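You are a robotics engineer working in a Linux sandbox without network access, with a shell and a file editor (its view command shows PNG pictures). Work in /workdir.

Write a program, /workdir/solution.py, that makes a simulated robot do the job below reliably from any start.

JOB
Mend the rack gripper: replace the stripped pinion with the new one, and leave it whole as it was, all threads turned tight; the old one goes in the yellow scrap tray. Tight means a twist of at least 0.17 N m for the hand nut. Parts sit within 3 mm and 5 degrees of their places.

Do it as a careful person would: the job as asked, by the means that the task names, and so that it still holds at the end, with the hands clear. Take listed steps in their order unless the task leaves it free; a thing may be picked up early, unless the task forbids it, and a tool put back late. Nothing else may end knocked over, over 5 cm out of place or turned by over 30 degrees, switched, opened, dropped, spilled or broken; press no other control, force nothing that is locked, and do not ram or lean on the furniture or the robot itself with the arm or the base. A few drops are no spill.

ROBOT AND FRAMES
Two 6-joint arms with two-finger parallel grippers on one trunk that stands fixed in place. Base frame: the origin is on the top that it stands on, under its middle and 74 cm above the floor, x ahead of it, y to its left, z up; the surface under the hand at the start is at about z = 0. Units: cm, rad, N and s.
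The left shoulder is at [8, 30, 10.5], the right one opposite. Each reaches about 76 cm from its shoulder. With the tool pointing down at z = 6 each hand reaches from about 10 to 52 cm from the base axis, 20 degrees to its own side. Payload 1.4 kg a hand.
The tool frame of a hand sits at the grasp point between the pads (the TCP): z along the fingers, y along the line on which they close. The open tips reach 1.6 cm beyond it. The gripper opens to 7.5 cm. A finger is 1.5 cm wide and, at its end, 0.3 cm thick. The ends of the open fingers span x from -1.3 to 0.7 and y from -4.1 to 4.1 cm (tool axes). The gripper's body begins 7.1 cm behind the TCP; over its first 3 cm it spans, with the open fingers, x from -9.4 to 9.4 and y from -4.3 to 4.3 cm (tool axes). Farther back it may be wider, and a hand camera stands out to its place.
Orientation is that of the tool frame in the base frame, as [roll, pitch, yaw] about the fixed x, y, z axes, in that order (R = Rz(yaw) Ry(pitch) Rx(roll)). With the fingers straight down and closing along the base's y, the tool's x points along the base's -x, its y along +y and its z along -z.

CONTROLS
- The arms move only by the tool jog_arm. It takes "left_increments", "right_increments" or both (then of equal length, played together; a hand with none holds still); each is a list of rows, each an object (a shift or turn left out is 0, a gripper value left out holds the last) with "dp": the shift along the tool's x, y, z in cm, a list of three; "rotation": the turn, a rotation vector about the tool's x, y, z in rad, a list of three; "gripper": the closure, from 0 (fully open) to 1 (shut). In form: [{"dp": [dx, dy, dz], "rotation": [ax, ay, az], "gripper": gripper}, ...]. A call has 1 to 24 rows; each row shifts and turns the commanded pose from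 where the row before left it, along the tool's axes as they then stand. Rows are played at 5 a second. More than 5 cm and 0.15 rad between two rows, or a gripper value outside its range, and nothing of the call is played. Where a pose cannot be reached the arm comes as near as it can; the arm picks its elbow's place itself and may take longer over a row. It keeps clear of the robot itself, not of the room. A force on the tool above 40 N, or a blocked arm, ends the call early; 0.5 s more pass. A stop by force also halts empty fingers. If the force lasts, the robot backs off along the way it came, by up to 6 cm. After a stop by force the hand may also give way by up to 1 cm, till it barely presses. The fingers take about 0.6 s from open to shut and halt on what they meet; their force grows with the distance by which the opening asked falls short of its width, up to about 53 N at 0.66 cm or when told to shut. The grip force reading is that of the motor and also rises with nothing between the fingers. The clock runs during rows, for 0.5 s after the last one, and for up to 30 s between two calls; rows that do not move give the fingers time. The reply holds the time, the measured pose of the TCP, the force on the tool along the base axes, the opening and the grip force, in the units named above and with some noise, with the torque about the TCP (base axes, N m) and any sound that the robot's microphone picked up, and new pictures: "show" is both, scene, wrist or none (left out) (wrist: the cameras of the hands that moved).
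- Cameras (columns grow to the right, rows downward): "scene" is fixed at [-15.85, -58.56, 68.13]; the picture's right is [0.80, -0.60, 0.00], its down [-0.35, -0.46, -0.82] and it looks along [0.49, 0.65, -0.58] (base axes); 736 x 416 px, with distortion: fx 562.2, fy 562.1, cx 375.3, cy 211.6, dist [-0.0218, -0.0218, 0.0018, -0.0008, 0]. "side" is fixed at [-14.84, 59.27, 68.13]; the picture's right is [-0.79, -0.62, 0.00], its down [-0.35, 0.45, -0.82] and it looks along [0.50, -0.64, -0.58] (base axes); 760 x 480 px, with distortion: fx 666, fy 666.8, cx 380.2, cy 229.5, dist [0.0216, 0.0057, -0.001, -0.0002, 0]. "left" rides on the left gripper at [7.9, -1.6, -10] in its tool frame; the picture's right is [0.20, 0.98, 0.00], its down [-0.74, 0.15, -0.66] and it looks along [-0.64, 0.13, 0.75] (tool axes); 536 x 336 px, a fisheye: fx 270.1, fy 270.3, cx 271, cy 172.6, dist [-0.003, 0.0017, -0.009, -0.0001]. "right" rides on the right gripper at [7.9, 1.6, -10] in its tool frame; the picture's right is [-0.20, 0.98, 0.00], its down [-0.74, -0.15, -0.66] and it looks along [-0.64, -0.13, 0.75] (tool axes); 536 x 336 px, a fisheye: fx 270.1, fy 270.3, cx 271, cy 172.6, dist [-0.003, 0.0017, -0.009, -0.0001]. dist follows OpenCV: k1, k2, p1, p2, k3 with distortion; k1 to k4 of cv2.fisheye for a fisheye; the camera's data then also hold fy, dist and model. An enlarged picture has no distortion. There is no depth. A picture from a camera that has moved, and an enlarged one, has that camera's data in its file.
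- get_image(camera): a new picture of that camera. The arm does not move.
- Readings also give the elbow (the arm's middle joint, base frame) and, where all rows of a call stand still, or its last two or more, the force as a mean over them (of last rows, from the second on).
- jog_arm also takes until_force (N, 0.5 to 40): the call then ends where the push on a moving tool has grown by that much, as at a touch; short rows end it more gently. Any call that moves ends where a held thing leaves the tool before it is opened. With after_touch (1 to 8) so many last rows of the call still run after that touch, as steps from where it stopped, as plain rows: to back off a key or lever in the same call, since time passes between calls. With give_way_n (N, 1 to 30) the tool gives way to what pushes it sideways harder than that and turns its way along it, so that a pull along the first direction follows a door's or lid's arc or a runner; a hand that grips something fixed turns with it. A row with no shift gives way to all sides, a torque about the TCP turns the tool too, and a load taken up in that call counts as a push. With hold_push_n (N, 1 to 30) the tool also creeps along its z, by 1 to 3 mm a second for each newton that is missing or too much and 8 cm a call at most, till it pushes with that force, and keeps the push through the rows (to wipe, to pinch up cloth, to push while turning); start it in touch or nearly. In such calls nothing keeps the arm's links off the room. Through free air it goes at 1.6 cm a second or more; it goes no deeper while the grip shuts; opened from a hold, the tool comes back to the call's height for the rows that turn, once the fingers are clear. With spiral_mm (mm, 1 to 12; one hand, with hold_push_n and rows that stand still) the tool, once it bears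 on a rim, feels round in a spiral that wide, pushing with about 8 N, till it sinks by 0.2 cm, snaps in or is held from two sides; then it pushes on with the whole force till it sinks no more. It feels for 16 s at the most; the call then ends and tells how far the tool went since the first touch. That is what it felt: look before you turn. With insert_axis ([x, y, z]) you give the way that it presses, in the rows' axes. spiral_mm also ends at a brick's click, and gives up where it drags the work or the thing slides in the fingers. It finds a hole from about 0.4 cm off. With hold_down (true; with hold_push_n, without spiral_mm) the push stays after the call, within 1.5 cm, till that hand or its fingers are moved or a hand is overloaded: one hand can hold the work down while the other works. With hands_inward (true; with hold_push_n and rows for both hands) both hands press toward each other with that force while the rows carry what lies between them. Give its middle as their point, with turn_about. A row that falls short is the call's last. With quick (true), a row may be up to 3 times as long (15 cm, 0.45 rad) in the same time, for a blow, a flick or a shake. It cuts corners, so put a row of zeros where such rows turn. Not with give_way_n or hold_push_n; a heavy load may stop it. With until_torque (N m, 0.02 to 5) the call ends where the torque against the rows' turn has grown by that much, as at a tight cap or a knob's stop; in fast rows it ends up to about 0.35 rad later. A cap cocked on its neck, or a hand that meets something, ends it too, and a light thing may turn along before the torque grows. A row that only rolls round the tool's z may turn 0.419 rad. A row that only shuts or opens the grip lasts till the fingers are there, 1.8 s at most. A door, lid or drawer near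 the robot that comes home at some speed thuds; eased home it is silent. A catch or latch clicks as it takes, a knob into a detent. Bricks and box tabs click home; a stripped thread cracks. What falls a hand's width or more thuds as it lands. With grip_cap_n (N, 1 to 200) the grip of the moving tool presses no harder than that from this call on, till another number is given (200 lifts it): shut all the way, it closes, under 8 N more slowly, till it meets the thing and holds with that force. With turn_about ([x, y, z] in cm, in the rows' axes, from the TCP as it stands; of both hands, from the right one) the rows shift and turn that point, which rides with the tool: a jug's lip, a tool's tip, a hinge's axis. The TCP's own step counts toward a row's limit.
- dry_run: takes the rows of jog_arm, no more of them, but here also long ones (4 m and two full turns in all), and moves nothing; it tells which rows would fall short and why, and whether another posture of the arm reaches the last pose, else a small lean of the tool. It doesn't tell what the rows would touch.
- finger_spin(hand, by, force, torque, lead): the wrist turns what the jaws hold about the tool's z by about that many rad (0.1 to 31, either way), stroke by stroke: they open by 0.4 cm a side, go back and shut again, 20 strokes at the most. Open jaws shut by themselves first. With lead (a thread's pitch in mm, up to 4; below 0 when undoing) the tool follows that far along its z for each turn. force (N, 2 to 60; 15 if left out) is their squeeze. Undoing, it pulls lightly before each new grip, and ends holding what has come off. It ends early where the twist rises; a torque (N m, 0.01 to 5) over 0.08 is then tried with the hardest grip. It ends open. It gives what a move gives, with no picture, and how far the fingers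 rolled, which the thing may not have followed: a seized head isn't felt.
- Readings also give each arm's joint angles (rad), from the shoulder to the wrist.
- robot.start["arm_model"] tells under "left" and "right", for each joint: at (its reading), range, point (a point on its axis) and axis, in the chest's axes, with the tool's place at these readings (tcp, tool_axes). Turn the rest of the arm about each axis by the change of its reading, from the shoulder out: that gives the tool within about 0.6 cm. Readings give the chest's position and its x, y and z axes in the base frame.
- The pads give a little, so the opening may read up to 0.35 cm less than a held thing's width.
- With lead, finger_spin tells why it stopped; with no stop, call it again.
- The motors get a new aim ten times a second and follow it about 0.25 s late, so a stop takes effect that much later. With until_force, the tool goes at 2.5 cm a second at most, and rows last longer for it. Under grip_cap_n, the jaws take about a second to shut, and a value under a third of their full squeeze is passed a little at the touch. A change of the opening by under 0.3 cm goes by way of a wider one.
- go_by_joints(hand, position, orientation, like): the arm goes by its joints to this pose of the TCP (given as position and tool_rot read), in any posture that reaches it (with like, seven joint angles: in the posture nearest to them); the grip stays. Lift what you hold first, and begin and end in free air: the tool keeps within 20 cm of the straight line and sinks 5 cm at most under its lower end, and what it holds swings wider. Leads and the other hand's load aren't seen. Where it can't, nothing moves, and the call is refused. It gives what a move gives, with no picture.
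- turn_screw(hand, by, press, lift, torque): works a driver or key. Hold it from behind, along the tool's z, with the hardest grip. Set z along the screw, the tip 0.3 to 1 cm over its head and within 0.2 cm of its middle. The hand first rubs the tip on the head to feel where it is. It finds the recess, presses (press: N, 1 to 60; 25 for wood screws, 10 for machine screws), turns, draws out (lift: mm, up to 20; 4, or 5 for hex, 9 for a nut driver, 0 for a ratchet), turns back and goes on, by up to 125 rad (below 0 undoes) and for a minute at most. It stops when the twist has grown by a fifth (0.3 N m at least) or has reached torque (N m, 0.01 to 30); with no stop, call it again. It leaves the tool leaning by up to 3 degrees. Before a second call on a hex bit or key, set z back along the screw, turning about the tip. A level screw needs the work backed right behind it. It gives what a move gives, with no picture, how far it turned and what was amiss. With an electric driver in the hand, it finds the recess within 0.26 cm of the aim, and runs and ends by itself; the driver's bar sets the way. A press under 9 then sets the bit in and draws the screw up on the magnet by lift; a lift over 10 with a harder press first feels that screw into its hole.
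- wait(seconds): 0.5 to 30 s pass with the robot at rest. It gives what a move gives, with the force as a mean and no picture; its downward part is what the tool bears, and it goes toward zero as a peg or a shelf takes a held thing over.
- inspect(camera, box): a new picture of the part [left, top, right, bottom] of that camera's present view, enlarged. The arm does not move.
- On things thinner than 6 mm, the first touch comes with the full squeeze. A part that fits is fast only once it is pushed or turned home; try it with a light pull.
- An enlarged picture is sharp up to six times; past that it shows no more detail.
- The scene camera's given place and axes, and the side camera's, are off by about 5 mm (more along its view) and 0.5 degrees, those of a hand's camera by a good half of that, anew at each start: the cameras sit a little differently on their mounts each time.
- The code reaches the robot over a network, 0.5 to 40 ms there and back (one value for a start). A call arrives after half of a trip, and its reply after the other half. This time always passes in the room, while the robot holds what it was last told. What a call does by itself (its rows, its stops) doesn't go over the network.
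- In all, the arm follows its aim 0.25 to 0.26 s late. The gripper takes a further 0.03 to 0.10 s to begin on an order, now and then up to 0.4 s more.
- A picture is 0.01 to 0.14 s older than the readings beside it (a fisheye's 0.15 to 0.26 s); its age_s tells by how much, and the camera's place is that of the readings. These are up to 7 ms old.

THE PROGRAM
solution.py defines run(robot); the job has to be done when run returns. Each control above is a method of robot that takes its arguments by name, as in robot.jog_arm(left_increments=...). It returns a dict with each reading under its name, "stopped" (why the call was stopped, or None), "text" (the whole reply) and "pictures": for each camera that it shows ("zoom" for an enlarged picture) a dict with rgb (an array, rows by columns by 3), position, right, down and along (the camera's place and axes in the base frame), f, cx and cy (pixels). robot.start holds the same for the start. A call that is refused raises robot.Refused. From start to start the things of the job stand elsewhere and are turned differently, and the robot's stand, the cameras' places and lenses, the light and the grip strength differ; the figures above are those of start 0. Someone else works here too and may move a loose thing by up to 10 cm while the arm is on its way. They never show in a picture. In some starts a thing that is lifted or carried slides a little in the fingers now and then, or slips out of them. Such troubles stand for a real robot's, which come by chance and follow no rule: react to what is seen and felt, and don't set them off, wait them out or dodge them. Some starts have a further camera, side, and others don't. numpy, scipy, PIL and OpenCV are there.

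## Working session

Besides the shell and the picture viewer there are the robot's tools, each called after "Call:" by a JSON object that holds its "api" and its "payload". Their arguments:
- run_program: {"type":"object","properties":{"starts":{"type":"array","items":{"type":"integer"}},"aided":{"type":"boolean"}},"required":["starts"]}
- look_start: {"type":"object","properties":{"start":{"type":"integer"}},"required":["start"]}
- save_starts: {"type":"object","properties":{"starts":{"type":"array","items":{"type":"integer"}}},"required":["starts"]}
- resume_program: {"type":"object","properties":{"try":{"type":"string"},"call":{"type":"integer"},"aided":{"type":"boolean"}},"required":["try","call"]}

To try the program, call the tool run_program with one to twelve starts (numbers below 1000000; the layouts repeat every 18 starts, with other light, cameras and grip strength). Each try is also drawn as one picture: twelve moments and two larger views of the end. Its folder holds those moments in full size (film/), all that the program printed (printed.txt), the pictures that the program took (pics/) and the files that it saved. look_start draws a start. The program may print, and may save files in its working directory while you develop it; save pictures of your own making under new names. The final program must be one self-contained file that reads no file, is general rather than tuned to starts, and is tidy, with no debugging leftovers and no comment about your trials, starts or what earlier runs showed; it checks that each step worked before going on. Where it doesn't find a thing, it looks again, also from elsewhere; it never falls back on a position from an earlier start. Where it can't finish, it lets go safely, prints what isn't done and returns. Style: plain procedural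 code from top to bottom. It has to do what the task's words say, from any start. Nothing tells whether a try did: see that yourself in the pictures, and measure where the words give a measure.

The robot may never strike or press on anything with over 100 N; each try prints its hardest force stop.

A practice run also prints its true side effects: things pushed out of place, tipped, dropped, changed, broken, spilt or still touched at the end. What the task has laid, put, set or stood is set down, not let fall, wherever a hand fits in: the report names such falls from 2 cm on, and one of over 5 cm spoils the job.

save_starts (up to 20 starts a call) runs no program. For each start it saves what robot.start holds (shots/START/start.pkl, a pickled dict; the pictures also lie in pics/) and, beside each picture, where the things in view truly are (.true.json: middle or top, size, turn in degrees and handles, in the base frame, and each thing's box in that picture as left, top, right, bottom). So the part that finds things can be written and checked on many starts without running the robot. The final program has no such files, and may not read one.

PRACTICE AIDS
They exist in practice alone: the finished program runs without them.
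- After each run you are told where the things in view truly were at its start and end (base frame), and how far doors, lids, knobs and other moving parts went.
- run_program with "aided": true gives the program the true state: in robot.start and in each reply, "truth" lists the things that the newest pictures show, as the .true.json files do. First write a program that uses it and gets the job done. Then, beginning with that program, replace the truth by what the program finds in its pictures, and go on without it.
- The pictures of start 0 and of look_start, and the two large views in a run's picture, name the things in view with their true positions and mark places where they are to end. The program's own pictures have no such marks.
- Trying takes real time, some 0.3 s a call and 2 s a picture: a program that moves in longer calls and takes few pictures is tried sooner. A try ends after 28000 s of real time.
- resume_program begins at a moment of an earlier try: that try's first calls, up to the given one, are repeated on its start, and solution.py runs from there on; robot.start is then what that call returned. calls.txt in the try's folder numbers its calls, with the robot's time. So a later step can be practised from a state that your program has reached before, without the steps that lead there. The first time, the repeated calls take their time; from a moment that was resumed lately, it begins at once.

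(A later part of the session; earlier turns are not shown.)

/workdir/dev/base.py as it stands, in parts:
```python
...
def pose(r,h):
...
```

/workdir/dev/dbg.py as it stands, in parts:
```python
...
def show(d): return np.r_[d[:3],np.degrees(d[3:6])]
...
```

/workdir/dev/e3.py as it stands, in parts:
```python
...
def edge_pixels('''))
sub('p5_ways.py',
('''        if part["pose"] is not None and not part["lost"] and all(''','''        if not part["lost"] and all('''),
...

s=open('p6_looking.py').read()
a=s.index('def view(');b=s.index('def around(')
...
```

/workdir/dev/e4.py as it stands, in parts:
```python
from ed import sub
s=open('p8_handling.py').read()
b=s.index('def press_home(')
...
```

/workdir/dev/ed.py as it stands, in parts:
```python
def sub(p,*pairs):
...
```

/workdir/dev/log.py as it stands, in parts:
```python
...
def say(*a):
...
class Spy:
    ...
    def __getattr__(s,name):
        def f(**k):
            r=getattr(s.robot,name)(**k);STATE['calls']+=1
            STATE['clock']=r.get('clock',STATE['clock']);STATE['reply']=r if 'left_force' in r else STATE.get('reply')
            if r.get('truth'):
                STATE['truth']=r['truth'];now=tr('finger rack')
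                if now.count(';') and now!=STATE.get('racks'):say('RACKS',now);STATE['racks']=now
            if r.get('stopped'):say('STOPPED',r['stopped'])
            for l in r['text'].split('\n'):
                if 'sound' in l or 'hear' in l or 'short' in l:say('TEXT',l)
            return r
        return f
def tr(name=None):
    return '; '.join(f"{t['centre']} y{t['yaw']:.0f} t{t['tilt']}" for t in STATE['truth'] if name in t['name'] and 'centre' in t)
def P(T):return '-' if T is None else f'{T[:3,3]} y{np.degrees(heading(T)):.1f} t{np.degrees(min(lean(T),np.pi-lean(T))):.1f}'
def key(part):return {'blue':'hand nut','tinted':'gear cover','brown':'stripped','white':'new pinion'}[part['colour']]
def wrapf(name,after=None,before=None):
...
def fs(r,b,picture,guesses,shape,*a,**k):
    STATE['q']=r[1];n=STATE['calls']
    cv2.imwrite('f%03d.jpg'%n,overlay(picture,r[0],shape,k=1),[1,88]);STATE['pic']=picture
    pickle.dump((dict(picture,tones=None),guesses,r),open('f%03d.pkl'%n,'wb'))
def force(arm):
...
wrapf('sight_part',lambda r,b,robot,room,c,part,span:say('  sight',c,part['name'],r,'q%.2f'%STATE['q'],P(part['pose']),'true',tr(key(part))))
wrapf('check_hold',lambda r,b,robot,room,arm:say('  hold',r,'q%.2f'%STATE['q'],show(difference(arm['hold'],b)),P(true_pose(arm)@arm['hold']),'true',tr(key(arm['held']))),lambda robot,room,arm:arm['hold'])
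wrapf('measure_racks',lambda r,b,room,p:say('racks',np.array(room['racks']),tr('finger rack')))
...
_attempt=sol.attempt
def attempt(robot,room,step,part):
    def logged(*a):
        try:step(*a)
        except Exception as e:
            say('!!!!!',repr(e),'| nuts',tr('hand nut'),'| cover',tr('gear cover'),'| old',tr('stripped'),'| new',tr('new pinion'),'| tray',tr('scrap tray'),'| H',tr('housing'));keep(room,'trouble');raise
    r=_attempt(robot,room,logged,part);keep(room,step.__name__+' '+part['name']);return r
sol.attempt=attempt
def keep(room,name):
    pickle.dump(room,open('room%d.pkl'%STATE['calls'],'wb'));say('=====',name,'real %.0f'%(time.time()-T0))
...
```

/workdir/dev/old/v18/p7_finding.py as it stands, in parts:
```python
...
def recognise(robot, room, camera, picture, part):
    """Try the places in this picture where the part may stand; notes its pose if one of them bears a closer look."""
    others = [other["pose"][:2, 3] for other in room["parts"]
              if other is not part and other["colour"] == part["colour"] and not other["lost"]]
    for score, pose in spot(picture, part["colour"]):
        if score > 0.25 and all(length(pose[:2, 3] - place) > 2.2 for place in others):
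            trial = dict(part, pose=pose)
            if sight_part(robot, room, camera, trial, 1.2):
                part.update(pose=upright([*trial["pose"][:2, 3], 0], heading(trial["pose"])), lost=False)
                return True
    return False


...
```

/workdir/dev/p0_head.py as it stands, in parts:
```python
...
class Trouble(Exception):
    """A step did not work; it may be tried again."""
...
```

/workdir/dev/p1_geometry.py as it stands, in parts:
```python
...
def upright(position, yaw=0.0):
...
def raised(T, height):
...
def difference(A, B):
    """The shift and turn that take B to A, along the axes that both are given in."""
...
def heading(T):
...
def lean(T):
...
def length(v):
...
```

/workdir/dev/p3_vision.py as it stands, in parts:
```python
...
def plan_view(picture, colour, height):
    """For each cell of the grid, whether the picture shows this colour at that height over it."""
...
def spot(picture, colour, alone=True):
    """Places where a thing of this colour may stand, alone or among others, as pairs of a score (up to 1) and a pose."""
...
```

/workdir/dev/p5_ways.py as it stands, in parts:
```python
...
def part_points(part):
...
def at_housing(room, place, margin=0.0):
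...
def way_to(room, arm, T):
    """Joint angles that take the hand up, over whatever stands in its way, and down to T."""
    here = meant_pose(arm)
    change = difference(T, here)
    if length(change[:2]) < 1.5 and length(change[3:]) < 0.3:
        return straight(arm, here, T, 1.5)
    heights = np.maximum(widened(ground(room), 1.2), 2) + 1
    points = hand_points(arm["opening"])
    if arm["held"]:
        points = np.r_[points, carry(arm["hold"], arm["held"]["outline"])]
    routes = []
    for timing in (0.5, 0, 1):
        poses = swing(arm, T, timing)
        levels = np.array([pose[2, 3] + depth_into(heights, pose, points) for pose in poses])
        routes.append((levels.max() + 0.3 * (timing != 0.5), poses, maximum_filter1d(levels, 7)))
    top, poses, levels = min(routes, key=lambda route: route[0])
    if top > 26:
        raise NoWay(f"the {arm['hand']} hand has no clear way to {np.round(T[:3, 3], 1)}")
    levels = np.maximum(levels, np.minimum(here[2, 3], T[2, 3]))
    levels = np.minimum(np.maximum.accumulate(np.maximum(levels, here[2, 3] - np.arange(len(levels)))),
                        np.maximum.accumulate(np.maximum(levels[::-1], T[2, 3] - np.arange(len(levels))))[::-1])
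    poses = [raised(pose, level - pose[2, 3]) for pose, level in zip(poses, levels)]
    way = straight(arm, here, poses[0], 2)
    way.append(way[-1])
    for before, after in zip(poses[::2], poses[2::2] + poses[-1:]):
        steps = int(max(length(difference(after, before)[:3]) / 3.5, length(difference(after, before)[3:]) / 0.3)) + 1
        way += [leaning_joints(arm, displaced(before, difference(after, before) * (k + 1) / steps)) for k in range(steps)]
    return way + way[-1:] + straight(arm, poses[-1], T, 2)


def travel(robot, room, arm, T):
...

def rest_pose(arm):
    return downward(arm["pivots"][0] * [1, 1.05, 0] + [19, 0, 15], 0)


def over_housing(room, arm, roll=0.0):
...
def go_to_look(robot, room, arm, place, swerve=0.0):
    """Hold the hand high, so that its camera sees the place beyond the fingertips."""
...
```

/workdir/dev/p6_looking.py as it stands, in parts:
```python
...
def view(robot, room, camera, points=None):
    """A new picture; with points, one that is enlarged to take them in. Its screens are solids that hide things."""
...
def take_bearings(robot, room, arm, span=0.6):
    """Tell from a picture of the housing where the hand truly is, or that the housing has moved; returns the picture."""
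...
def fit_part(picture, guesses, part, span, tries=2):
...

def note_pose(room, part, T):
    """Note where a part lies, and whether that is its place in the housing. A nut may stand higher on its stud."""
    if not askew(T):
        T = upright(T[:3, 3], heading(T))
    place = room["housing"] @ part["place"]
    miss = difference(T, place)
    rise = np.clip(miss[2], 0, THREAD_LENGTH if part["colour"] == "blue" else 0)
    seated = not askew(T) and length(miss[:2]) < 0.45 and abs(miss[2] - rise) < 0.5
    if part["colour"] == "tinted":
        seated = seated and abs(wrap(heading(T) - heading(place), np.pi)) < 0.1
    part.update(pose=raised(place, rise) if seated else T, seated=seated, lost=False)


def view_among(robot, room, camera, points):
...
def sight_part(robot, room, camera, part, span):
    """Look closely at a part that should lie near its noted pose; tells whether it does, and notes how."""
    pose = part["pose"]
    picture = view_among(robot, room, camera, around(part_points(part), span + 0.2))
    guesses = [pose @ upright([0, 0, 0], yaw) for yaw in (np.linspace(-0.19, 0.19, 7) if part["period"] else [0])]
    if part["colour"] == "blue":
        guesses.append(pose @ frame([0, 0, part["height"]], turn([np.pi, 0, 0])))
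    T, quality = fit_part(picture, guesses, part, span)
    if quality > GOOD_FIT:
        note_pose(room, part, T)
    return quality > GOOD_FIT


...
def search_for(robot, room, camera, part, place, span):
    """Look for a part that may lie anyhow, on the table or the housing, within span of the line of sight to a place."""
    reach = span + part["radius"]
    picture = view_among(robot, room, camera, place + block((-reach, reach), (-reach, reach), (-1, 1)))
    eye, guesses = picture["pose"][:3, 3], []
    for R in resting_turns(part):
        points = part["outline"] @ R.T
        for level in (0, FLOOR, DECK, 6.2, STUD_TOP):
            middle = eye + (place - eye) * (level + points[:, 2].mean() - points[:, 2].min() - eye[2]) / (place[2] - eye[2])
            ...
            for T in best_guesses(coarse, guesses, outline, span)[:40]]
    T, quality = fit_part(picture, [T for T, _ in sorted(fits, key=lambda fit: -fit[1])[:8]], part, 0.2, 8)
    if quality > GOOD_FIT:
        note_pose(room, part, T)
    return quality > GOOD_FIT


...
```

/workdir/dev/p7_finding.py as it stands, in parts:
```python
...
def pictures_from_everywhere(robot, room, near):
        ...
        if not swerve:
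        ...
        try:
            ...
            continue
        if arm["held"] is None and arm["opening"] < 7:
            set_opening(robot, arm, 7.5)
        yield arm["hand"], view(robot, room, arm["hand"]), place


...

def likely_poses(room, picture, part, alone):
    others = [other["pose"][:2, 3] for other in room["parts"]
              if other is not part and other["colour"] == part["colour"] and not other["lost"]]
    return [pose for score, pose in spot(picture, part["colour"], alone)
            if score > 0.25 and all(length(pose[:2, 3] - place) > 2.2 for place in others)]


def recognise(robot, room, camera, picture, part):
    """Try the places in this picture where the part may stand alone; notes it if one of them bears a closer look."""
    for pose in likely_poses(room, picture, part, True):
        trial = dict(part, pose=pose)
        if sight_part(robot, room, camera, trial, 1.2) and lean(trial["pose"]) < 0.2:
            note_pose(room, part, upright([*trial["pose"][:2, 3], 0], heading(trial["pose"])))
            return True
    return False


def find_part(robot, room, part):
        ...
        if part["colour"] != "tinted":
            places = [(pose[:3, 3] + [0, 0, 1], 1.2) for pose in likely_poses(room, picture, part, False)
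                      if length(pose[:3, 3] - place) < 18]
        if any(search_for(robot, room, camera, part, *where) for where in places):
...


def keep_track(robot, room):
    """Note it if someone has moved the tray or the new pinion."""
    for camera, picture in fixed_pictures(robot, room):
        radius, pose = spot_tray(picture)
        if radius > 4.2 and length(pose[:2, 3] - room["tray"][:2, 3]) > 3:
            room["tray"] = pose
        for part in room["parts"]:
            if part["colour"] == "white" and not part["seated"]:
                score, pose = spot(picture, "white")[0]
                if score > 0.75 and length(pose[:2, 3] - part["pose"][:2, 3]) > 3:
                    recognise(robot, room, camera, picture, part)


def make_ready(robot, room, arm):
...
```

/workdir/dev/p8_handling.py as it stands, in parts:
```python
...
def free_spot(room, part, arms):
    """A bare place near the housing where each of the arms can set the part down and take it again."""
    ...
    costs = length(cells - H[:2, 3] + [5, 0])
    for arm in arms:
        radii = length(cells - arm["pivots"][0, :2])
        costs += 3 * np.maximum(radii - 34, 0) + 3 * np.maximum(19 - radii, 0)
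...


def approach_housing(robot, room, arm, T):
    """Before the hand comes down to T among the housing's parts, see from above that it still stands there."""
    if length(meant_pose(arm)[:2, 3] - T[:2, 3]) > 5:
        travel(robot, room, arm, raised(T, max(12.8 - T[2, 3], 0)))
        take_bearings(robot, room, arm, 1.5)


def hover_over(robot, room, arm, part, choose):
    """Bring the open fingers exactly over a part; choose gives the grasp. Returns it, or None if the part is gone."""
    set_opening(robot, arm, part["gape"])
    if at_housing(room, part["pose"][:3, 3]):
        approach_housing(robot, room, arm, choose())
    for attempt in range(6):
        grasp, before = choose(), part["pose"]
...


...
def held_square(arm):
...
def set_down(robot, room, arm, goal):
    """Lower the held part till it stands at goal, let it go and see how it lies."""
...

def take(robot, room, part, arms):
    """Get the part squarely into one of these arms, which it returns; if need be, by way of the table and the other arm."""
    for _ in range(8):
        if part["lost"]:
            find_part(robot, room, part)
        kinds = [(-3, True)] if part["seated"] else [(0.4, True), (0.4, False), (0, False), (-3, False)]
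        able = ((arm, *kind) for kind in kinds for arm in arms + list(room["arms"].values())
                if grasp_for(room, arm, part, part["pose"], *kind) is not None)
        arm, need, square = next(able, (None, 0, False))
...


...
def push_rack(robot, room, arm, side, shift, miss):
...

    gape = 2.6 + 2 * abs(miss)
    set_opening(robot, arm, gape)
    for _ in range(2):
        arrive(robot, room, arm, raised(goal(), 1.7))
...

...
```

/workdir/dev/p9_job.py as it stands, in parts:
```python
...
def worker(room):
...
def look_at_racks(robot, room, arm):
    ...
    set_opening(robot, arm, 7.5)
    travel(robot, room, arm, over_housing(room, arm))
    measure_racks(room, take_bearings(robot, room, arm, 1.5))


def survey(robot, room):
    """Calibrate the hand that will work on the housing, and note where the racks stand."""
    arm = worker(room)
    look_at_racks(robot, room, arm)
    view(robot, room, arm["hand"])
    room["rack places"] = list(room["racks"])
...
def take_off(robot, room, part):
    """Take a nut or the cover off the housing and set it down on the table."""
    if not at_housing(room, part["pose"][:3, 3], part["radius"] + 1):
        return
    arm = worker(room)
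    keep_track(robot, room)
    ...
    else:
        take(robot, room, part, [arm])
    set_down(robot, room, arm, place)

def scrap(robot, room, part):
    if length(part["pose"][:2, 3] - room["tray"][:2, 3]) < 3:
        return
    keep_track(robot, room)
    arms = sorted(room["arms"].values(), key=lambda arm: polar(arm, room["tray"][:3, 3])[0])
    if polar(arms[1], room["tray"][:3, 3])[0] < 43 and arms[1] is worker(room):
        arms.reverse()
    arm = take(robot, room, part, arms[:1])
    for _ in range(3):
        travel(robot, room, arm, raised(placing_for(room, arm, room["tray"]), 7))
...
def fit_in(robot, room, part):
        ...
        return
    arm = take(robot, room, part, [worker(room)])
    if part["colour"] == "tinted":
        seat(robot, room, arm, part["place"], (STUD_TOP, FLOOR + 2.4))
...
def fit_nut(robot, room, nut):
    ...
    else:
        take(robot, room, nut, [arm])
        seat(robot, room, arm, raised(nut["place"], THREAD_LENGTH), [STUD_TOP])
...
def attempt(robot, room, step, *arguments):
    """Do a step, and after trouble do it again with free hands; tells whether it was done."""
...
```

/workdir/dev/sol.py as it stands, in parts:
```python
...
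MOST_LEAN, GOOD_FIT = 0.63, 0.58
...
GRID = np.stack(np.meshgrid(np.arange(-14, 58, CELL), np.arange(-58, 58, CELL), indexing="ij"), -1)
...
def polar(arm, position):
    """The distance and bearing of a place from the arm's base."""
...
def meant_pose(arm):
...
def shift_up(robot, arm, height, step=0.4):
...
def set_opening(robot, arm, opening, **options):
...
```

```bash
cd /workdir/dev; cat > e5.py <<'E'
from ed import sub
sub('p5_ways.py',
('''def rest_pose(arm):''','''def open_clear(robot, room, arm, opening):
    """Set the empty fingers; among the housing's parts they are lifted before they spread."""
    place = meant_pose(arm)[:3, 3]
    if opening > arm["opening"] + 0.3 and at_housing(room, place) and place[2] < 12:
        shift_up(robot, arm, 12.2 - place[2], 1.5)
    if abs(opening - arm["opening"]) > 0.1:
        set_opening(robot, arm, opening)


def rest_pose(arm):'''))
sub('p6_looking.py',
('''def note_pose(room, part, T):
    """Note where a part lies, and whether that is its place in the housing. A nut may stand higher on its stud."""
''','''def note_pose(room, part, T, quality=1.0):
    """Note where a part is seen, and whether that is its place in the housing; a nut may stand higher on its stud.

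    Tells whether the sighting counts: a poor one does not, nor does one of a like part that is known to be there.
    """
    likes = [other for other in room["parts"]
             if other["name"] != part["name"] and other["period"] == part["period"] and not other["lost"]]
    if quality < GOOD_FIT or any(length(T[:3, 3] - other["pose"][:3, 3]) < 1.8 for other in likes):
        return False
'''),
('''else T, seated=seated, lost=False)
''','''else T, seated=seated, lost=False)
    return True
'''),
('''    T, quality = fit_part(picture, guesses, part, span)
    if quality > GOOD_FIT:
        note_pose(room, part, T)
    return quality > GOOD_FIT
''','''    return note_pose(room, part, *fit_part(picture, guesses, part, span))
'''),
('''    T, quality = fit_part(picture, [T for T, _ in sorted(fits, key=lambda fit: -fit[1])[:8]], part, 0.2, 8)
    if quality > GOOD_FIT:
        note_pose(room, part, T)
    return quality > GOOD_FIT
''','''    best = [T for T, _ in sorted(fits, key=lambda fit: -fit[1])[:8]]
    return note_pose(room, part, *fit_part(picture, best, part, 0.2, 8))
'''))
sub('p7_finding.py',
('''def likely_poses(room, picture, part, alone):
    others = [other["pose"][:2, 3] for other in room["parts"]
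              if other is not part and other["colour"] == part["colour"] and not other["lost"]]
    return [pose for score, pose in spot(picture, part["colour"], alone)
            if score > 0.25 and all(length(pose[:2, 3] - place) > 2.2 for place in others)]


''',''),
('''    for pose in likely_poses(room, picture, part, True):
        trial = dict(part, pose=pose)
        if sight_part(robot, room, camera, trial, 1.2) and lean(trial["pose"]) < 0.2:
            note_pose(room, part, upright([*trial["pose"][:2, 3], 0], heading(trial["pose"])))
            return True
''','''    for score, pose in spot(picture, part["colour"]):
        trial = dict(part, pose=pose)
        if score > 0.25 and sight_part(robot, room, camera, trial, 1.2) and lean(trial["pose"]) < 0.2:
            return note_pose(room, part, upright([*trial["pose"][:2, 3], 0], heading(trial["pose"])))
'''),
('''for pose in likely_poses(room, picture, part, False)
                      if length(pose[:3, 3] - place) < 18]''','''for score, pose in spot(picture, part["colour"], alone=False)
                      if score > 0.2 and length(pose[:3, 3] - place) < 18]'''),
('''        if arm["held"] is None and arm["opening"] < 7:
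            set_opening(robot, arm, 7.5)
''','''        if arm["held"] is None:
            open_clear(robot, room, arm, 7.5)
'''),
('''def keep_track(''','''def lies_in_tray(robot, room, arm, part):
    """Tells whether the hand's camera sees the tray's yellow all around the part."""
    picture, ring = view(robot, room, arm["hand"]), np.abs(length(GRID - part["pose"][:2, 3]) - 2.5) < 0.5
    return plan_view(picture, "yellow", 1)[ring].mean() > 2 * plan_view(picture, "table", 1)[ring].mean() + 0.15


def keep_track('''))
sub('p8_handling.py',
('''    if length(meant_pose(arm)[:2, 3] - T[:2, 3]) > 5:
        travel(robot, room, arm, raised(T, max(12.8 - T[2, 3], 0)))
        take_bearings(robot, room, arm, 1.5)
''','''    if T is not None and at_housing(room, T[:3, 3]) and length(meant_pose(arm)[:2, 3] - T[:2, 3]) > 5:
        travel(robot, room, arm, raised(T, max(12.8 - T[2, 3], 0)))
        take_bearings(robot, room, arm, 1.5)
'''),
('''    set_opening(robot, arm, part["gape"])
    if at_housing(room, part["pose"][:3, 3]):
        approach_housing(robot, room, arm, choose())
''','''    open_clear(robot, room, arm, part["gape"])
    approach_housing(robot, room, arm, choose())
'''),
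('''    set_opening(robot, arm, gape)
    for _ in range(2):''','''    open_clear(robot, room, arm, gape)
    for _ in range(2):'''))
sub('p9_job.py',
('''    set_opening(robot, arm, 7.5)
    travel(robot, room, arm, over_housing(room, arm))
''','''    travel(robot, room, arm, over_housing(room, arm))
    open_clear(robot, room, arm, 7.5)
'''),
('''    if not at_housing(room, part["pose"][:3, 3], part["radius"] + 1):
        return
''','''    if not at_housing(room, part["pose"][:3, 3], part["radius"] + 1) and part_points(part)[:, 2].max() < part["height"] + 0.7:
        return
'''),
('''    if length(part["pose"][:2, 3] - room["tray"][:2, 3]) < 3:
        return
    keep_track(robot, room)
    arms = sorted(room["arms"].values(), key=lambda arm: polar(arm, room["tray"][:3, 3])[0])
    if polar(arms[1], room["tray"][:3, 3])[0] < 43 and arms[1] is worker(room):
        arms.reverse()
    arm = take(robot, room, part, arms[:1])
''','''    keep_track(robot, room)
    arm = worker(room)
    if polar(arm, room["tray"][:3, 3])[0] > 43:
        arm = min(room["arms"].values(), key=lambda arm: polar(arm, room["tray"][:3, 3])[0])
    if length(part["pose"][:2, 3] - room["tray"][:2, 3]) < 9:
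        make_ready(robot, room, arm)
        go_to_look(robot, room, arm, part["pose"][:3, 3])
        if lies_in_tray(robot, room, arm, part):
            return
    take(robot, room, part, arm)
'''),
('''            if part["lost"]:
                raise Trouble(f"the {part['name']} does not stand where it was set down")
''','''            if part["lost"] or not lies_in_tray(robot, room, arm, part):
                raise Trouble(f"the {part['name']} is not seen in the tray")
'''),
('''        take(robot, room, part, [arm])
''','''        take(robot, room, part, arm)
'''),
('''    arm = take(robot, room, part, [worker(room)])
''','''    arm = worker(room)
    take(robot, room, part, arm)
'''),
('take(robot, room, nut, [arm])','take(robot, room, nut, arm)'))
sub('p8_handling.py',
('''def take(robot, room, part, arms):
    """Get the part squarely into one of these arms, which it returns; if need be, by way of the table and the other arm."""
''','''def take(robot, room, part, wanted):
    """Get the part squarely into the wanted arm's hand; if need be, by way of the table and the other arm."""
    arms = sorted(room["arms"].values(), key=lambda arm: arm is not wanted)
'''),
('''for arm in arms + list(room["arms"].values())
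''','''for arm in arms
'''),
('''        if arm["held"]:
            if any(arm is wanted for wanted in arms) and held_square(arm):
                return arm
            set_down(robot, room, arm, free_spot(room, part, [arm, arms[0]]))
''','''        if arm["held"]:
            if arm is wanted and held_square(arm):
                return
            set_down(robot, room, arm, free_spot(room, part, [arm, wanted]))
'''))
E
python3 e5.py; bash build.sh
python3 - <<'E'
s=open('log.py').read()
s=s.replace("""                if now.count(';') and now!=STATE.get('racks'):say('RACKS',now);STATE['racks']=now
""","""                if now.count(';') and now!=STATE.get('racks'):say('RACKS',now);STATE['racks']=now
                for n in('leaflet','scrap tray','parts bin','housing','dish'):
                    now=tr(n)
                    if now and now!=STATE.get(n):say('THING',n,now);STATE[n]=now
""")
s=s.replace("""wrapf('check_hold'""","""wrapf('search_for',lambda r,b,robot,room,c,part,place,span:say('  search',c,part['name'],place,r,'q%.2f'%STATE['q'],P(part['pose']),part['seated'],'true',tr(key(part)),'%.0fs'%(time.time()-b)),lambda *a:time.time())
wrapf('note_pose',lambda r,b,room,part,T,*a:say('    noted',r,P(T),'off place',show(difference(T,room['housing']@part['place']))[:3]) if at_housing(room,T[:3,3]) else None)
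wrapf('lies_in_tray',lambda r,b,*a:say('  in tray',r))
wrapf('pick_up',None,lambda robot,room,arm,part,need,square:say('pick_up',arm['hand'],part['name'],need,square))
wrapf('check_hold'""")
s=s.replace("""def attempt(robot,room,step,part):
    def logged(*a):
        try:step(*a)
        except Exception as e:
            say('!!!!!',repr(e),'| nuts',tr('hand nut'),'| cover',tr('gear cover'),'| old',tr('stripped'),'| new',tr('new pinion'),'| tray',tr('scrap tray'),'| H',tr('housing'));keep(room,'trouble');raise
    r=_attempt(robot,room,logged,part);keep(room,step.__name__+' '+part['name']);return r
sol.attempt=attempt
""","""def attempt(robot,room,step,*a):
    STATE['room']=room;STATE['step']=step.__name__+' '+(a[0]['name'] if a else '')
    r=_attempt(robot,room,step,*a);keep(room,STATE['step']);return r
sol.attempt=attempt
def shout(*a):
    print(*a)
    if a[0]=='Trouble:':say('!!!!!',a[1],'| nuts',tr('hand nut'),'| cover',tr('gear cover'),'| old',tr('stripped'),'| new',tr('new pinion'));keep(STATE['room'],'trouble')
    else:say('END',*a,'| nuts',tr('hand nut'),'| cover',tr('gear cover'),'| old',tr('stripped'),'| new',tr('new pinion'),'| racks',tr('finger rack'),'| H',tr('housing'))
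sol.print=shout
""")
s=s.replace("""def P(T):return '-' if T is None else f'{T[:3,3]} y{np.degrees(heading(T)):.1f} t{np.degrees(min(lean(T),np.pi-lean(T))):.1f}'""","""def P(T):return '-' if T is None else f'{T[:3,3]} y{np.degrees(heading(T)):.1f} t{np.degrees(lean(T)):.1f}'""")
s=s.replace("""    pickle.dump((dict(picture,tones=None),guesses,r),open('f%03d.pkl'%n,'wb'))""","""    pickle.dump((dict(picture,tones=None),guesses,r,STATE['truth']),open('f%03d.pkl'%n,'wb'))""")
open('log.py','w').write(s)
E
cd /tmp && python3 -c "
import sys;sys.path.insert(0,'/workdir/dev');import log"; df -h /workdir | tail -1; du -sh /workdir/runs; cat /workdir/summ.py
```

```text
/dev/vda        252G  4.4G   77G   6% /
2.9G	/workdir/runs
import json,glob,pickle,sys
for s in map(int,sys.argv[1:]):
    T={}
    for c in ['scene','side','left','right']:
        try: d=json.load(open(f'shots/{s}/pics/000_{c}.true.json'))
        except: continue
        for t in d['things']:
            T[t['name']]=t
    d=pickle.load(open(f'shots/{s}/start.pkl','rb'))
    g=lambda n:(tuple(T[n]['centre'][:2]),T[n]['yaw']) if n in T else None
    print(s,'side' in d['pictures'],'H',g('gripper housing'),'P',g('new pinion'),'T',g('scrap tray'),'L',g('leaflet'),'hands',d['left_position'],d['right_position'], d['pictures']['scene']['position'])
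```

Call:
{"api": "run_program", "payload": {"starts": [0,3,5,7,10,11,13,14,15,16,17,25], "aided": true}}

```text
start 0: the program ran to its end; ended at 622 s after 318 calls; force stops 0; side effects: none; picture: runs/019_start0/film.png
truly, at the start (base frame, cm): finger rack middle [29.7, 6.8, 7.0], turned -90.0 degrees; finger rack middle [28.3, 3.2, 7.0], turned 90.0 degrees; new pinion middle [31.1, 22.9, 1.2], turned -179.0 degrees; gear cover middle [29.0, 5.0, 5.6], turned -90.0 degrees; hand nut middle [25.7, 5.0, 6.6], turned -90.0 degrees; hand nut middle [32.3, 5.0, 6.6], turned -90.0 degrees; stripped pinion middle [29.0, 5.0, 5.3], turned -90.0 degrees; yellow scrap tray top [40.2, -21.9, 0.4], turned -51.0 degrees; scrap tray middle [40.2, -21.9, 1.5], turned -51.0 degrees; leaflet middle [49.6, 12.3, 13.3], turned -92.0 degrees; gripper housing middle [29.0, 5.0, 3.6], turned -90.0 degrees; parts bin middle [62.0, -47.0, 6.3], turned -94.0 degrees; steel parts dish middle [63.0, 55.0, 2.1], turned -90.0 degrees
truly, at the end (base frame, cm): finger rack middle [29.7, 6.8, 7.0], turned -89.0 degrees; finger rack middle [28.3, 3.2, 7.0], turned 90.0 degrees; new pinion middle [29.1, 5.0, 5.3], turned -141.0 degrees; gear cover middle [29.0, 5.0, 5.6], turned -89.0 degrees; hand nut middle [25.7, 5.0, 6.6], turned -98.0 degrees; hand nut middle [32.3, 5.0, 6.6], turned -48.0 degrees; stripped pinion middle [41.0, -22.4, 1.6], turned -87.0 degrees; yellow scrap tray top [40.2, -21.9, 0.4], turned -51.0 degrees; scrap tray middle [40.2, -21.9, 1.5], turned -51.0 degrees; gripper housing middle [29.0, 5.0, 3.6], turned -90.0 degrees; leaflet middle [50.4, 11.5, 13.3], turned -89.0 degrees; parts bin middle [62.0, -47.0, 6.3], turned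 -94.0 degrees
Done.

start 3: the program ran to its end; ended at 262 s after 124 calls; force stops 0; side effects: grp cover is still touched; picture: runs/019_start3/film.png
truly, at the start (base frame, cm): finger rack middle [24.7, 1.8, 7.0], turned -90.0 degrees; finger rack middle [23.3, -1.8, 7.0], turned 90.0 degrees; new pinion middle [0.7, 19.0, 1.2], turned 170.0 degrees; gear cover middle [24.0, 0.0, 5.6], turned -90.0 degrees; hand nut middle [20.7, 0.0, 6.6], turned -90.0 degrees; hand nut middle [27.3, 0.0, 6.6], turned -90.0 degrees; stripped pinion middle [24.0, 0.0, 5.3], turned -90.0 degrees; yellow scrap tray top [18.4, -20.3, 0.4], turned -79.0 degrees; scrap tray middle [18.4, -20.3, 1.5], turned -79.0 degrees; leaflet middle [46.1, -11.8, 13.3], turned -90.0 degrees; steel parts dish middle [58.0, 50.0, 2.1], turned -90.0 degrees; gripper housing middle [24.0, 0.0, 3.6], turned -90.0 degrees; parts bin middle [57.0, -52.0, 6.3], turned -94.0 degrees
truly, at the end (base frame, cm): finger rack middle [24.7, 1.8, 7.0], turned -90.0 degrees; finger rack middle [23.4, -1.8, 7.0], turned 90.0 degrees; new pinion middle [0.7, 19.0, 1.2], turned 170.0 degrees; gear cover middle [25.6, -31.7, 13.7], turned -90.0 degrees; hand nut middle [14.0, -0.6, 0.7], turned -64.0 degrees; hand nut middle [14.0, -6.9, 0.7], turned 51.0 degrees; stripped pinion middle [24.1, 0.0, 5.3], turned -90.0 degrees; yellow scrap tray top [18.4, -20.3, 0.4], turned -79.0 degrees; scrap tray middle [18.4, -20.3, 1.5], turned -79.0 degrees; leaflet middle [46.1, -11.8, 13.3], turned -90.0 degrees; gripper housing middle [24.1, 0.0, 3.6], turned -90.0 degrees; parts bin middle [57.0, -52.0, 6.3], turned -94.0 degrees; steel parts dish middle [58.0, 50.0, 2.1], turned -90.0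 degrees
Trouble: the right hand has no clear way to [ -5.9 -14.8   3.2]
Trouble: the right hand has no clear way to [ -5.9 -14.8   3.2]
Trouble: the right hand has no clear way to [ -5.9 -14.8   3.2]
Trouble: the right hand has no clear way to [ -5.9 -14.8   3.2]
Trouble: the right hand has no clear way to [ -5.9 -14.8   3.2]
Trouble: the right hand has no clear way to [ -5.9 -14.8   3.2]
Trouble: the right hand has no clear way to [ -5.9 -14.8   3.2]
Trouble: the right hand has no clear way to [ -5.9 -14.8   3.2]
Trouble: the right hand has no clear way to [ -5.9 -14.8   3.2]
Trouble: the right hand has no clear way to [ -5.9 -14.8   3.2]
Trouble: the right hand has no clear way to [ -5.9 -14.8   3.2]
Trouble: the right hand has no clear way to [ -5.9 -14.8   3.2]
Trouble: the right hand has no clear way to [ -5.9 -14.8   3.2]
Trouble: the right hand has no clear way to [ -5.9 -14.8   3.2]
Trouble: the right hand has no clear way to [ -5.9 -14.8   3.2]
Trouble: the right hand has no clear way to [ -5.9 -14.8   3.2]
Trouble: the right hand has no clear way to [ -5.9 -14.8   3.2]
Trouble: the right hand has no clear way to [ -5.9 -14.8   3.2]
Trouble: the right hand has no clear way to [ -5.9 -14.8   3.2]
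Trouble: the right hand has no clear way to [ -5.9 -14.8   3.2]
Not done: take off the cover, scrap the stripped pinion, line up the racks, fit the new pinion, fit the cover, screw on the far nut, screw on the near nut, leave the racks as they were

start 5: the program ran to its end; ended at 631 s after 333 calls; force stops 0; side effects: none; picture: runs/019_start5/film.png
truly, at the start (base frame, cm): finger rack middle [24.7, -3.2, 7.0], turned -90.0 degrees; finger rack middle [23.3, -6.8, 7.0], turned 90.0 degrees; new pinion middle [14.3, 14.0, 1.2], turned 67.0 degrees; gear cover middle [24.0, -5.0, 5.6], turned -90.0 degrees; hand nut middle [20.7, -5.0, 6.6], turned -90.0 degrees; hand nut middle [27.3, -5.0, 6.6], turned -90.0 degrees; stripped pinion middle [24.0, -5.0, 5.3], turned -90.0 degrees; yellow scrap tray top [23.6, -35.0, 0.4], turned -120.0 degrees; scrap tray middle [23.6, -35.0, 1.5], turned -120.0 degrees; steel parts dish middle [58.0, 45.0, 2.1], turned -90.0 degrees; leaflet middle [57.2, -5.3, 13.3], turned -92.0 degrees; gripper housing middle [24.0, -5.0, 3.6], turned -90.0 degrees; parts bin middle [57.0, -57.0, 6.3], turned -94.0 degrees
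truly, at the end (base frame, cm): finger rack middle [24.7, -3.2, 7.0], turned -90.0 degrees; finger rack middle [23.3, -6.8, 7.0], turned 90.0 degrees; new pinion middle [24.1, -5.0, 5.3], turned 37.0 degrees; gear cover middle [24.1, -5.1, 5.6], turned -90.0 degrees; hand nut middle [20.7, -5.0, 6.6], turned 33.0 degrees; hand nut middle [27.3, -5.0, 6.6], turned 30.0 degrees; stripped pinion middle [23.7, -36.2, 1.6], turned -90.0 degrees; yellow scrap tray top [23.6, -35.0, 0.4], turned -120.0 degrees; scrap tray middle [23.6, -35.0, 1.5], turned -120.0 degrees; gripper housing middle [24.0, -5.0, 3.6], turned -90.0 degrees; steel parts dish middle [58.0, 45.0, 2.1], turned -90.0 degrees; leaflet middle [57.2, -5.3, 13.3], turned -92.0 degrees; parts bin middle [57.0, -57.0, 6.3], turned -94.0 degrees
Done.

start 7: the program ran to its end; ended at 585 s after 299 calls; force stops 0; side effects: none; picture: runs/019_start7/film.png
truly, at the start (base frame, cm): finger rack middle [29.7, 6.8, 7.0], turned -90.0 degrees; finger rack middle [28.3, 3.2, 7.0], turned 90.0 degrees; new pinion middle [29.7, 20.4, 1.2], turned -108.0 degrees; gear cover middle [29.0, 5.0, 5.6], turned -90.0 degrees; hand nut middle [25.7, 5.0, 6.6], turned -90.0 degrees; hand nut middle [32.3, 5.0, 6.6], turned -90.0 degrees; stripped pinion middle [29.0, 5.0, 5.3], turned -90.0 degrees; yellow scrap tray top [31.3, -25.7, 0.4], turned -109.0 degrees; leaflet middle [48.1, 12.3, 13.3], turned -90.0 degrees; scrap tray middle [31.3, -25.7, 1.5], turned -109.0 degrees; gripper housing middle [29.0, 5.0, 3.6], turned -90.0 degrees; parts bin middle [62.0, -47.0, 6.3], turned -94.0 degrees; steel parts dish middle [63.0, 55.0, 2.1], turned -90.0 degrees
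truly, at the end (base frame, cm): finger rack middle [29.8, 6.8, 7.0], turned -90.0 degrees; finger rack middle [28.3, 3.1, 7.0], turned 90.0 degrees; new pinion middle [29.1, 5.0, 5.3], turned -88.0 degrees; gear cover middle [29.1, 5.0, 5.6], turned -89.0 degrees; hand nut middle [25.7, 5.0, 6.6], turned 47.0 degrees; hand nut middle [32.3, 5.0, 6.6], turned -146.0 degrees; stripped pinion middle [31.1, -25.7, 1.6], turned -89.0 degrees; yellow scrap tray top [31.3, -25.7, 0.4], turned -109.0 degrees; scrap tray middle [31.3, -25.7, 1.5], turned -109.0 degrees; gripper housing middle [29.0, 5.0, 3.6], turned -90.0 degrees; leaflet middle [48.1, 12.3, 13.3], turned -90.0 degrees; parts bin middle [62.0, -47.0, 6.3], turned -94.0 degrees
Done.

start 10: the program ran to its end; ended at 663 s after 343 calls; force stops 0; side effects: none; picture: runs/019_start10/film.png
truly, at the start (base frame, cm): finger rack middle [29.7, 6.8, 7.0], turned -90.0 degrees; finger rack middle [28.3, 3.2, 7.0], turned 90.0 degrees; new pinion middle [30.2, 21.1, 1.2], turned 64.0 degrees; gear cover middle [29.0, 5.0, 5.6], turned -90.0 degrees; hand nut middle [25.7, 5.0, 6.6], turned -90.0 degrees; hand nut middle [32.3, 5.0, 6.6], turned -90.0 degrees; stripped pinion middle [29.0, 5.0, 5.3], turned -90.0 degrees; yellow scrap tray top [21.6, -21.4, 0.4], turned -82.0 degrees; scrap tray middle [21.6, -21.4, 1.5], turned -82.0 degrees; leaflet middle [50.8, 6.1, 13.3], turned -97.0 degrees; gripper housing middle [29.0, 5.0, 3.6], turned -90.0 degrees; parts bin middle [62.0, -47.0, 6.3], turned -94.0 degrees; steel parts dish middle [63.0, 55.0, 2.1], turned -90.0 degrees
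truly, at the end (base frame, cm): finger rack middle [29.8, 6.8, 7.0], turned -90.0 degrees; finger rack middle [28.3, 3.2, 7.0], turned 90.0 degrees; new pinion middle [29.1, 5.0, 5.3], turned 90.0 degrees; gear cover middle [29.1, 5.0, 5.6], turned -90.0 degrees; hand nut middle [25.8, 5.0, 6.6], turned -99.0 degrees; hand nut middle [32.4, 5.0, 6.6], turned -135.0 degrees; stripped pinion middle [21.7, -18.6, 1.6], turned -93.0 degrees; yellow scrap tray top [21.6, -21.4, 0.4], turned -82.0 degrees; scrap tray middle [21.6, -21.4, 1.5], turned -82.0 degrees; gripper housing middle [29.1, 5.0, 3.6], turned -90.0 degrees; leaflet middle [50.8, 6.1, 13.3], turned -97.0 degrees; parts bin middle [62.0, -47.0, 6.3], turned -94.0 degrees
Done.

start 11: the program ran to its end; ended at 784 s after 425 calls; force stops 0; side effects: none; picture: runs/019_start11/film.png
truly, at the start (base frame, cm): finger rack middle [29.7, 11.8, 7.0], turned -90.0 degrees; finger rack middle [28.3, 8.2, 7.0], turned 90.0 degrees; new pinion middle [28.7, -4.9, 1.2], turned -47.0 degrees; gear cover middle [29.0, 10.0, 5.6], turned -90.0 degrees; hand nut middle [25.7, 10.0, 6.6], turned -90.0 degrees; hand nut middle [32.3, 10.0, 6.6], turned -90.0 degrees; stripped pinion middle [29.0, 10.0, 5.3], turned -90.0 degrees; yellow scrap tray top [32.1, -17.1, 0.4], turned -56.0 degrees; leaflet middle [51.1, 23.1, 13.3], turned -97.0 degrees; scrap tray middle [32.1, -17.1, 1.5], turned -56.0 degrees; gripper housing middle [29.0, 10.0, 3.6], turned -90.0 degrees; parts bin middle [62.0, -42.0, 6.3], turned -94.0 degrees; steel parts dish middle [63.0, 60.0, 2.1], turned -90.0 degrees
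truly, at the end (base frame, cm): finger rack middle [29.7, 11.8, 7.0], turned -90.0 degrees; finger rack middle [28.3, 8.2, 7.0], turned 90.0 degrees; new pinion middle [29.0, 10.0, 5.3], turned 14.0 degrees; gear cover middle [29.1, 10.0, 5.6], turned -89.0 degrees; hand nut middle [25.7, 10.0, 6.6], turned 105.0 degrees; hand nut middle [32.3, 10.0, 6.6], turned -150.0 degrees; stripped pinion middle [31.7, -13.6, 1.6], turned -63.0 degrees; yellow scrap tray top [32.1, -17.1, 0.4], turned -56.0 degrees; scrap tray middle [32.1, -17.1, 1.5], turned -56.0 degrees; gripper housing middle [29.0, 10.0, 3.6], turned -90.0 degrees; leaflet middle [51.1, 23.1, 13.3], turned -97.0 degrees; parts bin middle [62.0, -42.0, 6.3], turned -94.0 degrees
Trouble: the hand does not settle over the stripped pinion
Trouble: the racks do not go back to their places
Done.

start 13: the program ran to its end; ended at 573 s after 288 calls; force stops 0; side effects: none; picture: runs/019_start13/film.png
truly, at the start (base frame, cm): finger rack middle [29.7, 6.8, 7.0], turned -90.0 degrees; finger rack middle [28.3, 3.2, 7.0], turned 90.0 degrees; new pinion middle [29.1, 23.7, 1.2], turned -11.0 degrees; gear cover middle [29.0, 5.0, 5.6], turned -90.0 degrees; hand nut middle [25.7, 5.0, 6.6], turned -90.0 degrees; hand nut middle [32.3, 5.0, 6.6], turned -90.0 degrees; stripped pinion middle [29.0, 5.0, 5.3], turned -90.0 degrees; yellow scrap tray top [18.9, -17.3, 0.4], turned -75.0 degrees; scrap tray middle [18.9, -17.3, 1.5], turned -75.0 degrees; gripper housing middle [29.0, 5.0, 3.6], turned -90.0 degrees; parts bin middle [62.0, -47.0, 6.3], turned -94.0 degrees; leaflet middle [62.6, -2.1, 13.3], turned -88.0 degrees; steel parts dish middle [63.0, 55.0, 2.1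], turned -90.0 degrees
truly, at the end (base frame, cm): finger rack middle [29.8, 6.9, 7.0], turned -91.0 degrees; finger rack middle [28.4, 3.3, 7.0], turned 90.0 degrees; new pinion middle [29.1, 5.0, 5.3], turned 13.0 degrees; gear cover middle [29.1, 5.0, 5.6], turned -89.0 degrees; hand nut middle [25.8, 5.1, 6.6], turned 47.0 degrees; hand nut middle [32.4, 5.0, 6.6], turned -36.0 degrees; stripped pinion middle [19.7, -18.9, 1.6], turned -88.0 degrees; yellow scrap tray top [18.9, -17.3, 0.4], turned -75.0 degrees; scrap tray middle [18.9, -17.3, 1.5], turned -75.0 degrees; gripper housing middle [29.1, 5.0, 3.6], turned -90.0 degrees; parts bin middle [62.0, -47.0, 6.3], turned -94.0 degrees
Done.

start 14: the program ran to its end; ended at 637 s after 345 calls; force stops 0; side effects: none; picture: runs/019_start14/film.png
truly, at the start (base frame, cm): finger rack middle [29.7, 11.8, 7.0], turned -90.0 degrees; finger rack middle [28.3, 8.2, 7.0], turned 90.0 degrees; new pinion middle [13.8, 10.0, 1.2], turned 110.0 degrees; gear cover middle [29.0, 10.0, 5.6], turned -90.0 degrees; hand nut middle [25.7, 10.0, 6.6], turned -90.0 degrees; hand nut middle [32.3, 10.0, 6.6], turned -90.0 degrees; stripped pinion middle [29.0, 10.0, 5.3], turned -90.0 degrees; yellow scrap tray top [24.0, -15.8, 0.4], turned -126.0 degrees; leaflet middle [48.2, 15.8, 13.3], turned -84.0 degrees; gripper housing middle [29.0, 10.0, 3.6], turned -90.0 degrees; scrap tray middle [24.0, -15.8, 1.5], turned -126.0 degrees; parts bin middle [62.0, -42.0, 6.3], turned -94.0 degrees
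truly, at the end (base frame, cm): finger rack middle [29.8, 11.8, 7.0], turned -90.0 degrees; finger rack middle [28.3, 8.3, 7.0], turned 90.0 degrees; new pinion middle [29.1, 10.0, 5.3], turned 164.0 degrees; gear cover middle [29.1, 10.0, 5.6], turned -89.0 degrees; hand nut middle [25.8, 10.0, 6.6], turned -42.0 degrees; hand nut middle [32.4, 10.0, 6.6], turned 68.0 degrees; stripped pinion middle [23.4, -16.7, 1.6], turned -114.0 degrees; yellow scrap tray top [24.0, -15.8, 0.4], turned -126.0 degrees; scrap tray middle [24.0, -15.8, 1.5], turned -126.0 degrees; gripper housing middle [29.1, 10.0, 3.6], turned -90.0 degrees; leaflet middle [48.2, 15.8, 13.3], turned -84.0 degrees; parts bin middle [62.0, -42.0, 6.3], turned -94.0 degrees
Done.

start 15: the program ran to its end; ended at 563 s after 293 calls; force stops 0; side effects: none; picture: runs/019_start15/film.png
truly, at the start (base frame, cm): finger rack middle [24.7, 6.8, 7.0], turned -90.0 degrees; finger rack middle [23.3, 3.2, 7.0], turned 90.0 degrees; new pinion middle [10.5, 3.8, 1.2], turned -121.0 degrees; gear cover middle [24.0, 5.0, 5.6], turned -90.0 degrees; hand nut middle [20.7, 5.0, 6.6], turned -90.0 degrees; hand nut middle [27.3, 5.0, 6.6], turned -90.0 degrees; stripped pinion middle [24.0, 5.0, 5.3], turned -90.0 degrees; yellow scrap tray top [15.7, -12.6, 0.4], turned -64.0 degrees; leaflet middle [50.2, 14.3, 13.3], turned -99.0 degrees; parts bin middle [57.0, -47.0, 6.3], turned -94.0 degrees; gripper housing middle [24.0, 5.0, 3.6], turned -90.0 degrees; scrap tray middle [15.7, -12.6, 1.5], turned -64.0 degrees; steel parts dish middle [58.0, 55.0, 2.1], turned -90.0 degrees
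truly, at the end (base frame, cm): finger rack middle [24.7, 6.7, 7.0], turned -90.0 degrees; finger rack middle [23.3, 3.2, 7.0], turned 90.0 degrees; new pinion middle [24.0, 4.9, 5.3], turned -145.0 degrees; gear cover middle [24.0, 5.0, 5.6], turned -90.0 degrees; hand nut middle [20.7, 4.9, 6.6], turned 114.0 degrees; hand nut middle [27.3, 5.0, 6.6], turned -139.0 degrees; stripped pinion middle [15.0, -13.8, 1.6], turned -91.0 degrees; yellow scrap tray top [15.7, -12.6, 0.4], turned -64.0 degrees; scrap tray middle [15.7, -12.6, 1.5], turned -64.0 degrees; gripper housing middle [24.0, 5.0, 3.6], turned -90.0 degrees; leaflet middle [50.2, 14.3, 13.3], turned -99.0 degrees; parts bin middle [57.0, -47.0, 6.3], turned -94.0 degrees; steel parts dish middle [58.0, 55.0, 2.1], turned -90.0 degrees
Done.

start 16: the program ran to its end; ended at 1082 s after 784 calls; force stops 0; side effects: none; picture: runs/019_start16/film.png
truly, at the start (base frame, cm): finger rack middle [29.7, -3.2, 7.0], turned -90.0 degrees; finger rack middle [28.3, -6.8, 7.0], turned 90.0 degrees; new pinion middle [36.8, 10.1, 1.2], turned -26.0 degrees; gear cover middle [29.0, -5.0, 5.6], turned -90.0 degrees; hand nut middle [25.7, -5.0, 6.6], turned -90.0 degrees; hand nut middle [32.3, -5.0, 6.6], turned -90.0 degrees; stripped pinion middle [29.0, -5.0, 5.3], turned -90.0 degrees; yellow scrap tray top [38.4, -30.8, 0.4], turned -77.0 degrees; scrap tray middle [38.4, -30.8, 1.5], turned -77.0 degrees; gripper housing middle [29.0, -5.0, 3.6], turned -90.0 degrees; steel parts dish middle [63.0, 45.0, 2.1], turned -90.0 degrees; leaflet middle [56.7, 1.5, 13.3], turned -74.0 degrees; parts bin middle [62.0, -57.0, 6.3], turned -94.0 degrees
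truly, at the end (base frame, cm): finger rack middle [28.4, -2.7, 5.4], turned -94.0 degrees; finger rack middle [28.3, -6.8, 7.0], turned 90.0 degrees; new pinion middle [16.6, 0.6, 1.2], turned -39.0 degrees; gear cover middle [25.2, -22.0, 0.4], turned -91.0 degrees; hand nut middle [19.6, -4.2, 0.7], turned -82.0 degrees; hand nut middle [19.3, -10.5, 0.7], turned 136.0 degrees; stripped pinion middle [38.1, -29.4, 1.6], turned -95.0 degrees; yellow scrap tray top [38.4, -30.8, 0.4], turned -77.0 degrees; scrap tray middle [38.4, -30.8, 1.5], turned -77.0 degrees; gripper housing middle [29.0, -5.0, 3.6], turned -90.0 degrees; steel parts dish middle [63.0, 45.0, 2.1], turned -90.0 degrees; leaflet middle [56.7, 1.5, 13.3], turned -74.0 degrees
Trouble: the new pinion does not go into its place
Trouble: the new pinion does not go into its place
Trouble: the new pinion does not go into its place
Trouble: the new pinion does not go into its place
Trouble: the new pinion does not go into its place
Trouble: the new pinion does not go into its place
Trouble: the new pinion does not go into its place
Trouble: the new pinion does not go into its place
Trouble: the new pinion does not go into its place
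Trouble: the new pinion does not go into its place
Not done: fit the new pinion, fit the cover, screw on the far nut, screw on the near nut, leave the racks as they were

start 17: the program ran to its end; ended at 362 s after 185 calls; force stops 0; side effects: none; picture: runs/019_start17/film.png
truly, at the start (base frame, cm): finger rack middle [24.7, 11.8, 7.0], turned -90.0 degrees; finger rack middle [23.3, 8.2, 7.0], turned 90.0 degrees; new pinion middle [8.9, 0.6, 1.2], turned -100.0 degrees; gear cover middle [24.0, 10.0, 5.6], turned -90.0 degrees; hand nut middle [20.7, 10.0, 6.6], turned -90.0 degrees; hand nut middle [27.3, 10.0, 6.6], turned -90.0 degrees; stripped pinion middle [24.0, 10.0, 5.3], turned -90.0 degrees; yellow scrap tray top [20.9, -12.0, 0.4], turned -125.0 degrees; parts bin middle [57.0, -42.0, 6.3], turned -94.0 degrees; gripper housing middle [24.0, 10.0, 3.6], turned -90.0 degrees; scrap tray middle [20.9, -12.0, 1.5], turned -125.0 degrees; leaflet middle [51.2, 1.6, 13.3], turned -75.0 degrees; steel parts dish middle [58.0, 60.0, 2.1], turned -90.0 degrees
truly, at the end (base frame, cm): finger rack middle [24.7, 11.8, 7.0], turned -90.0 degrees; finger rack middle [23.3, 8.3, 7.0], turned 90.0 degrees; new pinion middle [8.9, 0.6, 1.2], turned -100.0 degrees; gear cover middle [33.3, 26.7, 0.4], turned -91.0 degrees; hand nut middle [14.3, 10.8, 0.7], turned 107.0 degrees; hand nut middle [9.6, 7.6, 0.7], turned -175.0 degrees; stripped pinion middle [21.2, -13.4, 1.6], turned -115.0 degrees; yellow scrap tray top [20.9, -12.0, 0.4], turned -125.0 degrees; gripper housing middle [24.0, 10.0, 3.6], turned -90.0 degrees; scrap tray middle [20.9, -12.0, 1.5], turned -125.0 degrees; parts bin middle [57.0, -42.0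, 6.3], turned -94.0 degrees; leaflet middle [51.4, 1.5, 13.3], turned -76.0 degrees
Trouble: the left hand has no clear way to [8.2 0.5 5.7]
Trouble: the left hand has no clear way to [8.2 0.5 5.7]
Trouble: the left hand has no clear way to [8.2 0.5 5.7]
Trouble: the left hand has no clear way to [8.2 0.5 5.7]
Trouble: the left hand has no clear way to [8.2 0.5 5.7]
Trouble: the left hand has no clear way to [8.2 0.5 5.7]
Trouble: the left hand has no clear way to [8.2 0.5 5.7]
Trouble: the left hand has no clear way to [8.2 0.5 5.7]
Trouble: the left hand has no clear way to [8.2 0.5 5.7]
Trouble: the left hand has no clear way to [8.2 0.5 5.7]
Not done: fit the new pinion, fit the cover, screw on the far nut, screw on the near nut, leave the racks as they were

start 25: the program ran to its end; ended at 614 s after 322 calls; force stops 0; side effects: none; picture: runs/019_start25/film.png
truly, at the start (base frame, cm): finger rack middle [29.7, 6.8, 7.0], turned -90.0 degrees; finger rack middle [28.3, 3.2, 7.0], turned 90.0 degrees; new pinion middle [29.7, 20.4, 1.2], turned -108.0 degrees; gear cover middle [29.0, 5.0, 5.6], turned -90.0 degrees; hand nut middle [25.7, 5.0, 6.6], turned -90.0 degrees; hand nut middle [32.3, 5.0, 6.6], turned -90.0 degrees; stripped pinion middle [29.0, 5.0, 5.3], turned -90.0 degrees; yellow scrap tray top [31.3, -25.7, 0.4], turned -109.0 degrees; leaflet middle [48.1, 12.3, 13.3], turned -90.0 degrees; scrap tray middle [31.3, -25.7, 1.5], turned -109.0 degrees; gripper housing middle [29.0, 5.0, 3.6], turned -90.0 degrees; parts bin middle [62.0, -47.0, 6.3], turned -94.0 degrees; steel parts dish middle [63.0, 55.0, 2.1], turned -90.0 degrees
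truly, at the end (base frame, cm): finger rack middle [29.7, 6.8, 7.0], turned -89.0 degrees; finger rack middle [28.4, 3.3, 7.0], turned 90.0 degrees; new pinion middle [29.1, 5.1, 5.3], turned -90.0 degrees; gear cover middle [29.1, 5.1, 5.6], turned -90.0 degrees; hand nut middle [25.8, 5.0, 6.6], turned -49.0 degrees; hand nut middle [32.4, 5.0, 6.6], turned -140.0 degrees; stripped pinion middle [32.1, -25.6, 1.6], turned -87.0 degrees; yellow scrap tray top [31.3, -25.7, 0.4], turned -109.0 degrees; scrap tray middle [31.3, -25.7, 1.5], turned -109.0 degrees; gripper housing middle [29.1, 5.0, 3.6], turned -90.0 degrees; leaflet middle [48.1, 12.3, 13.3], turned -90.0 degrees; parts bin middle [62.0, -47.0, 6.3], turned -94.0 degrees
Done.
```

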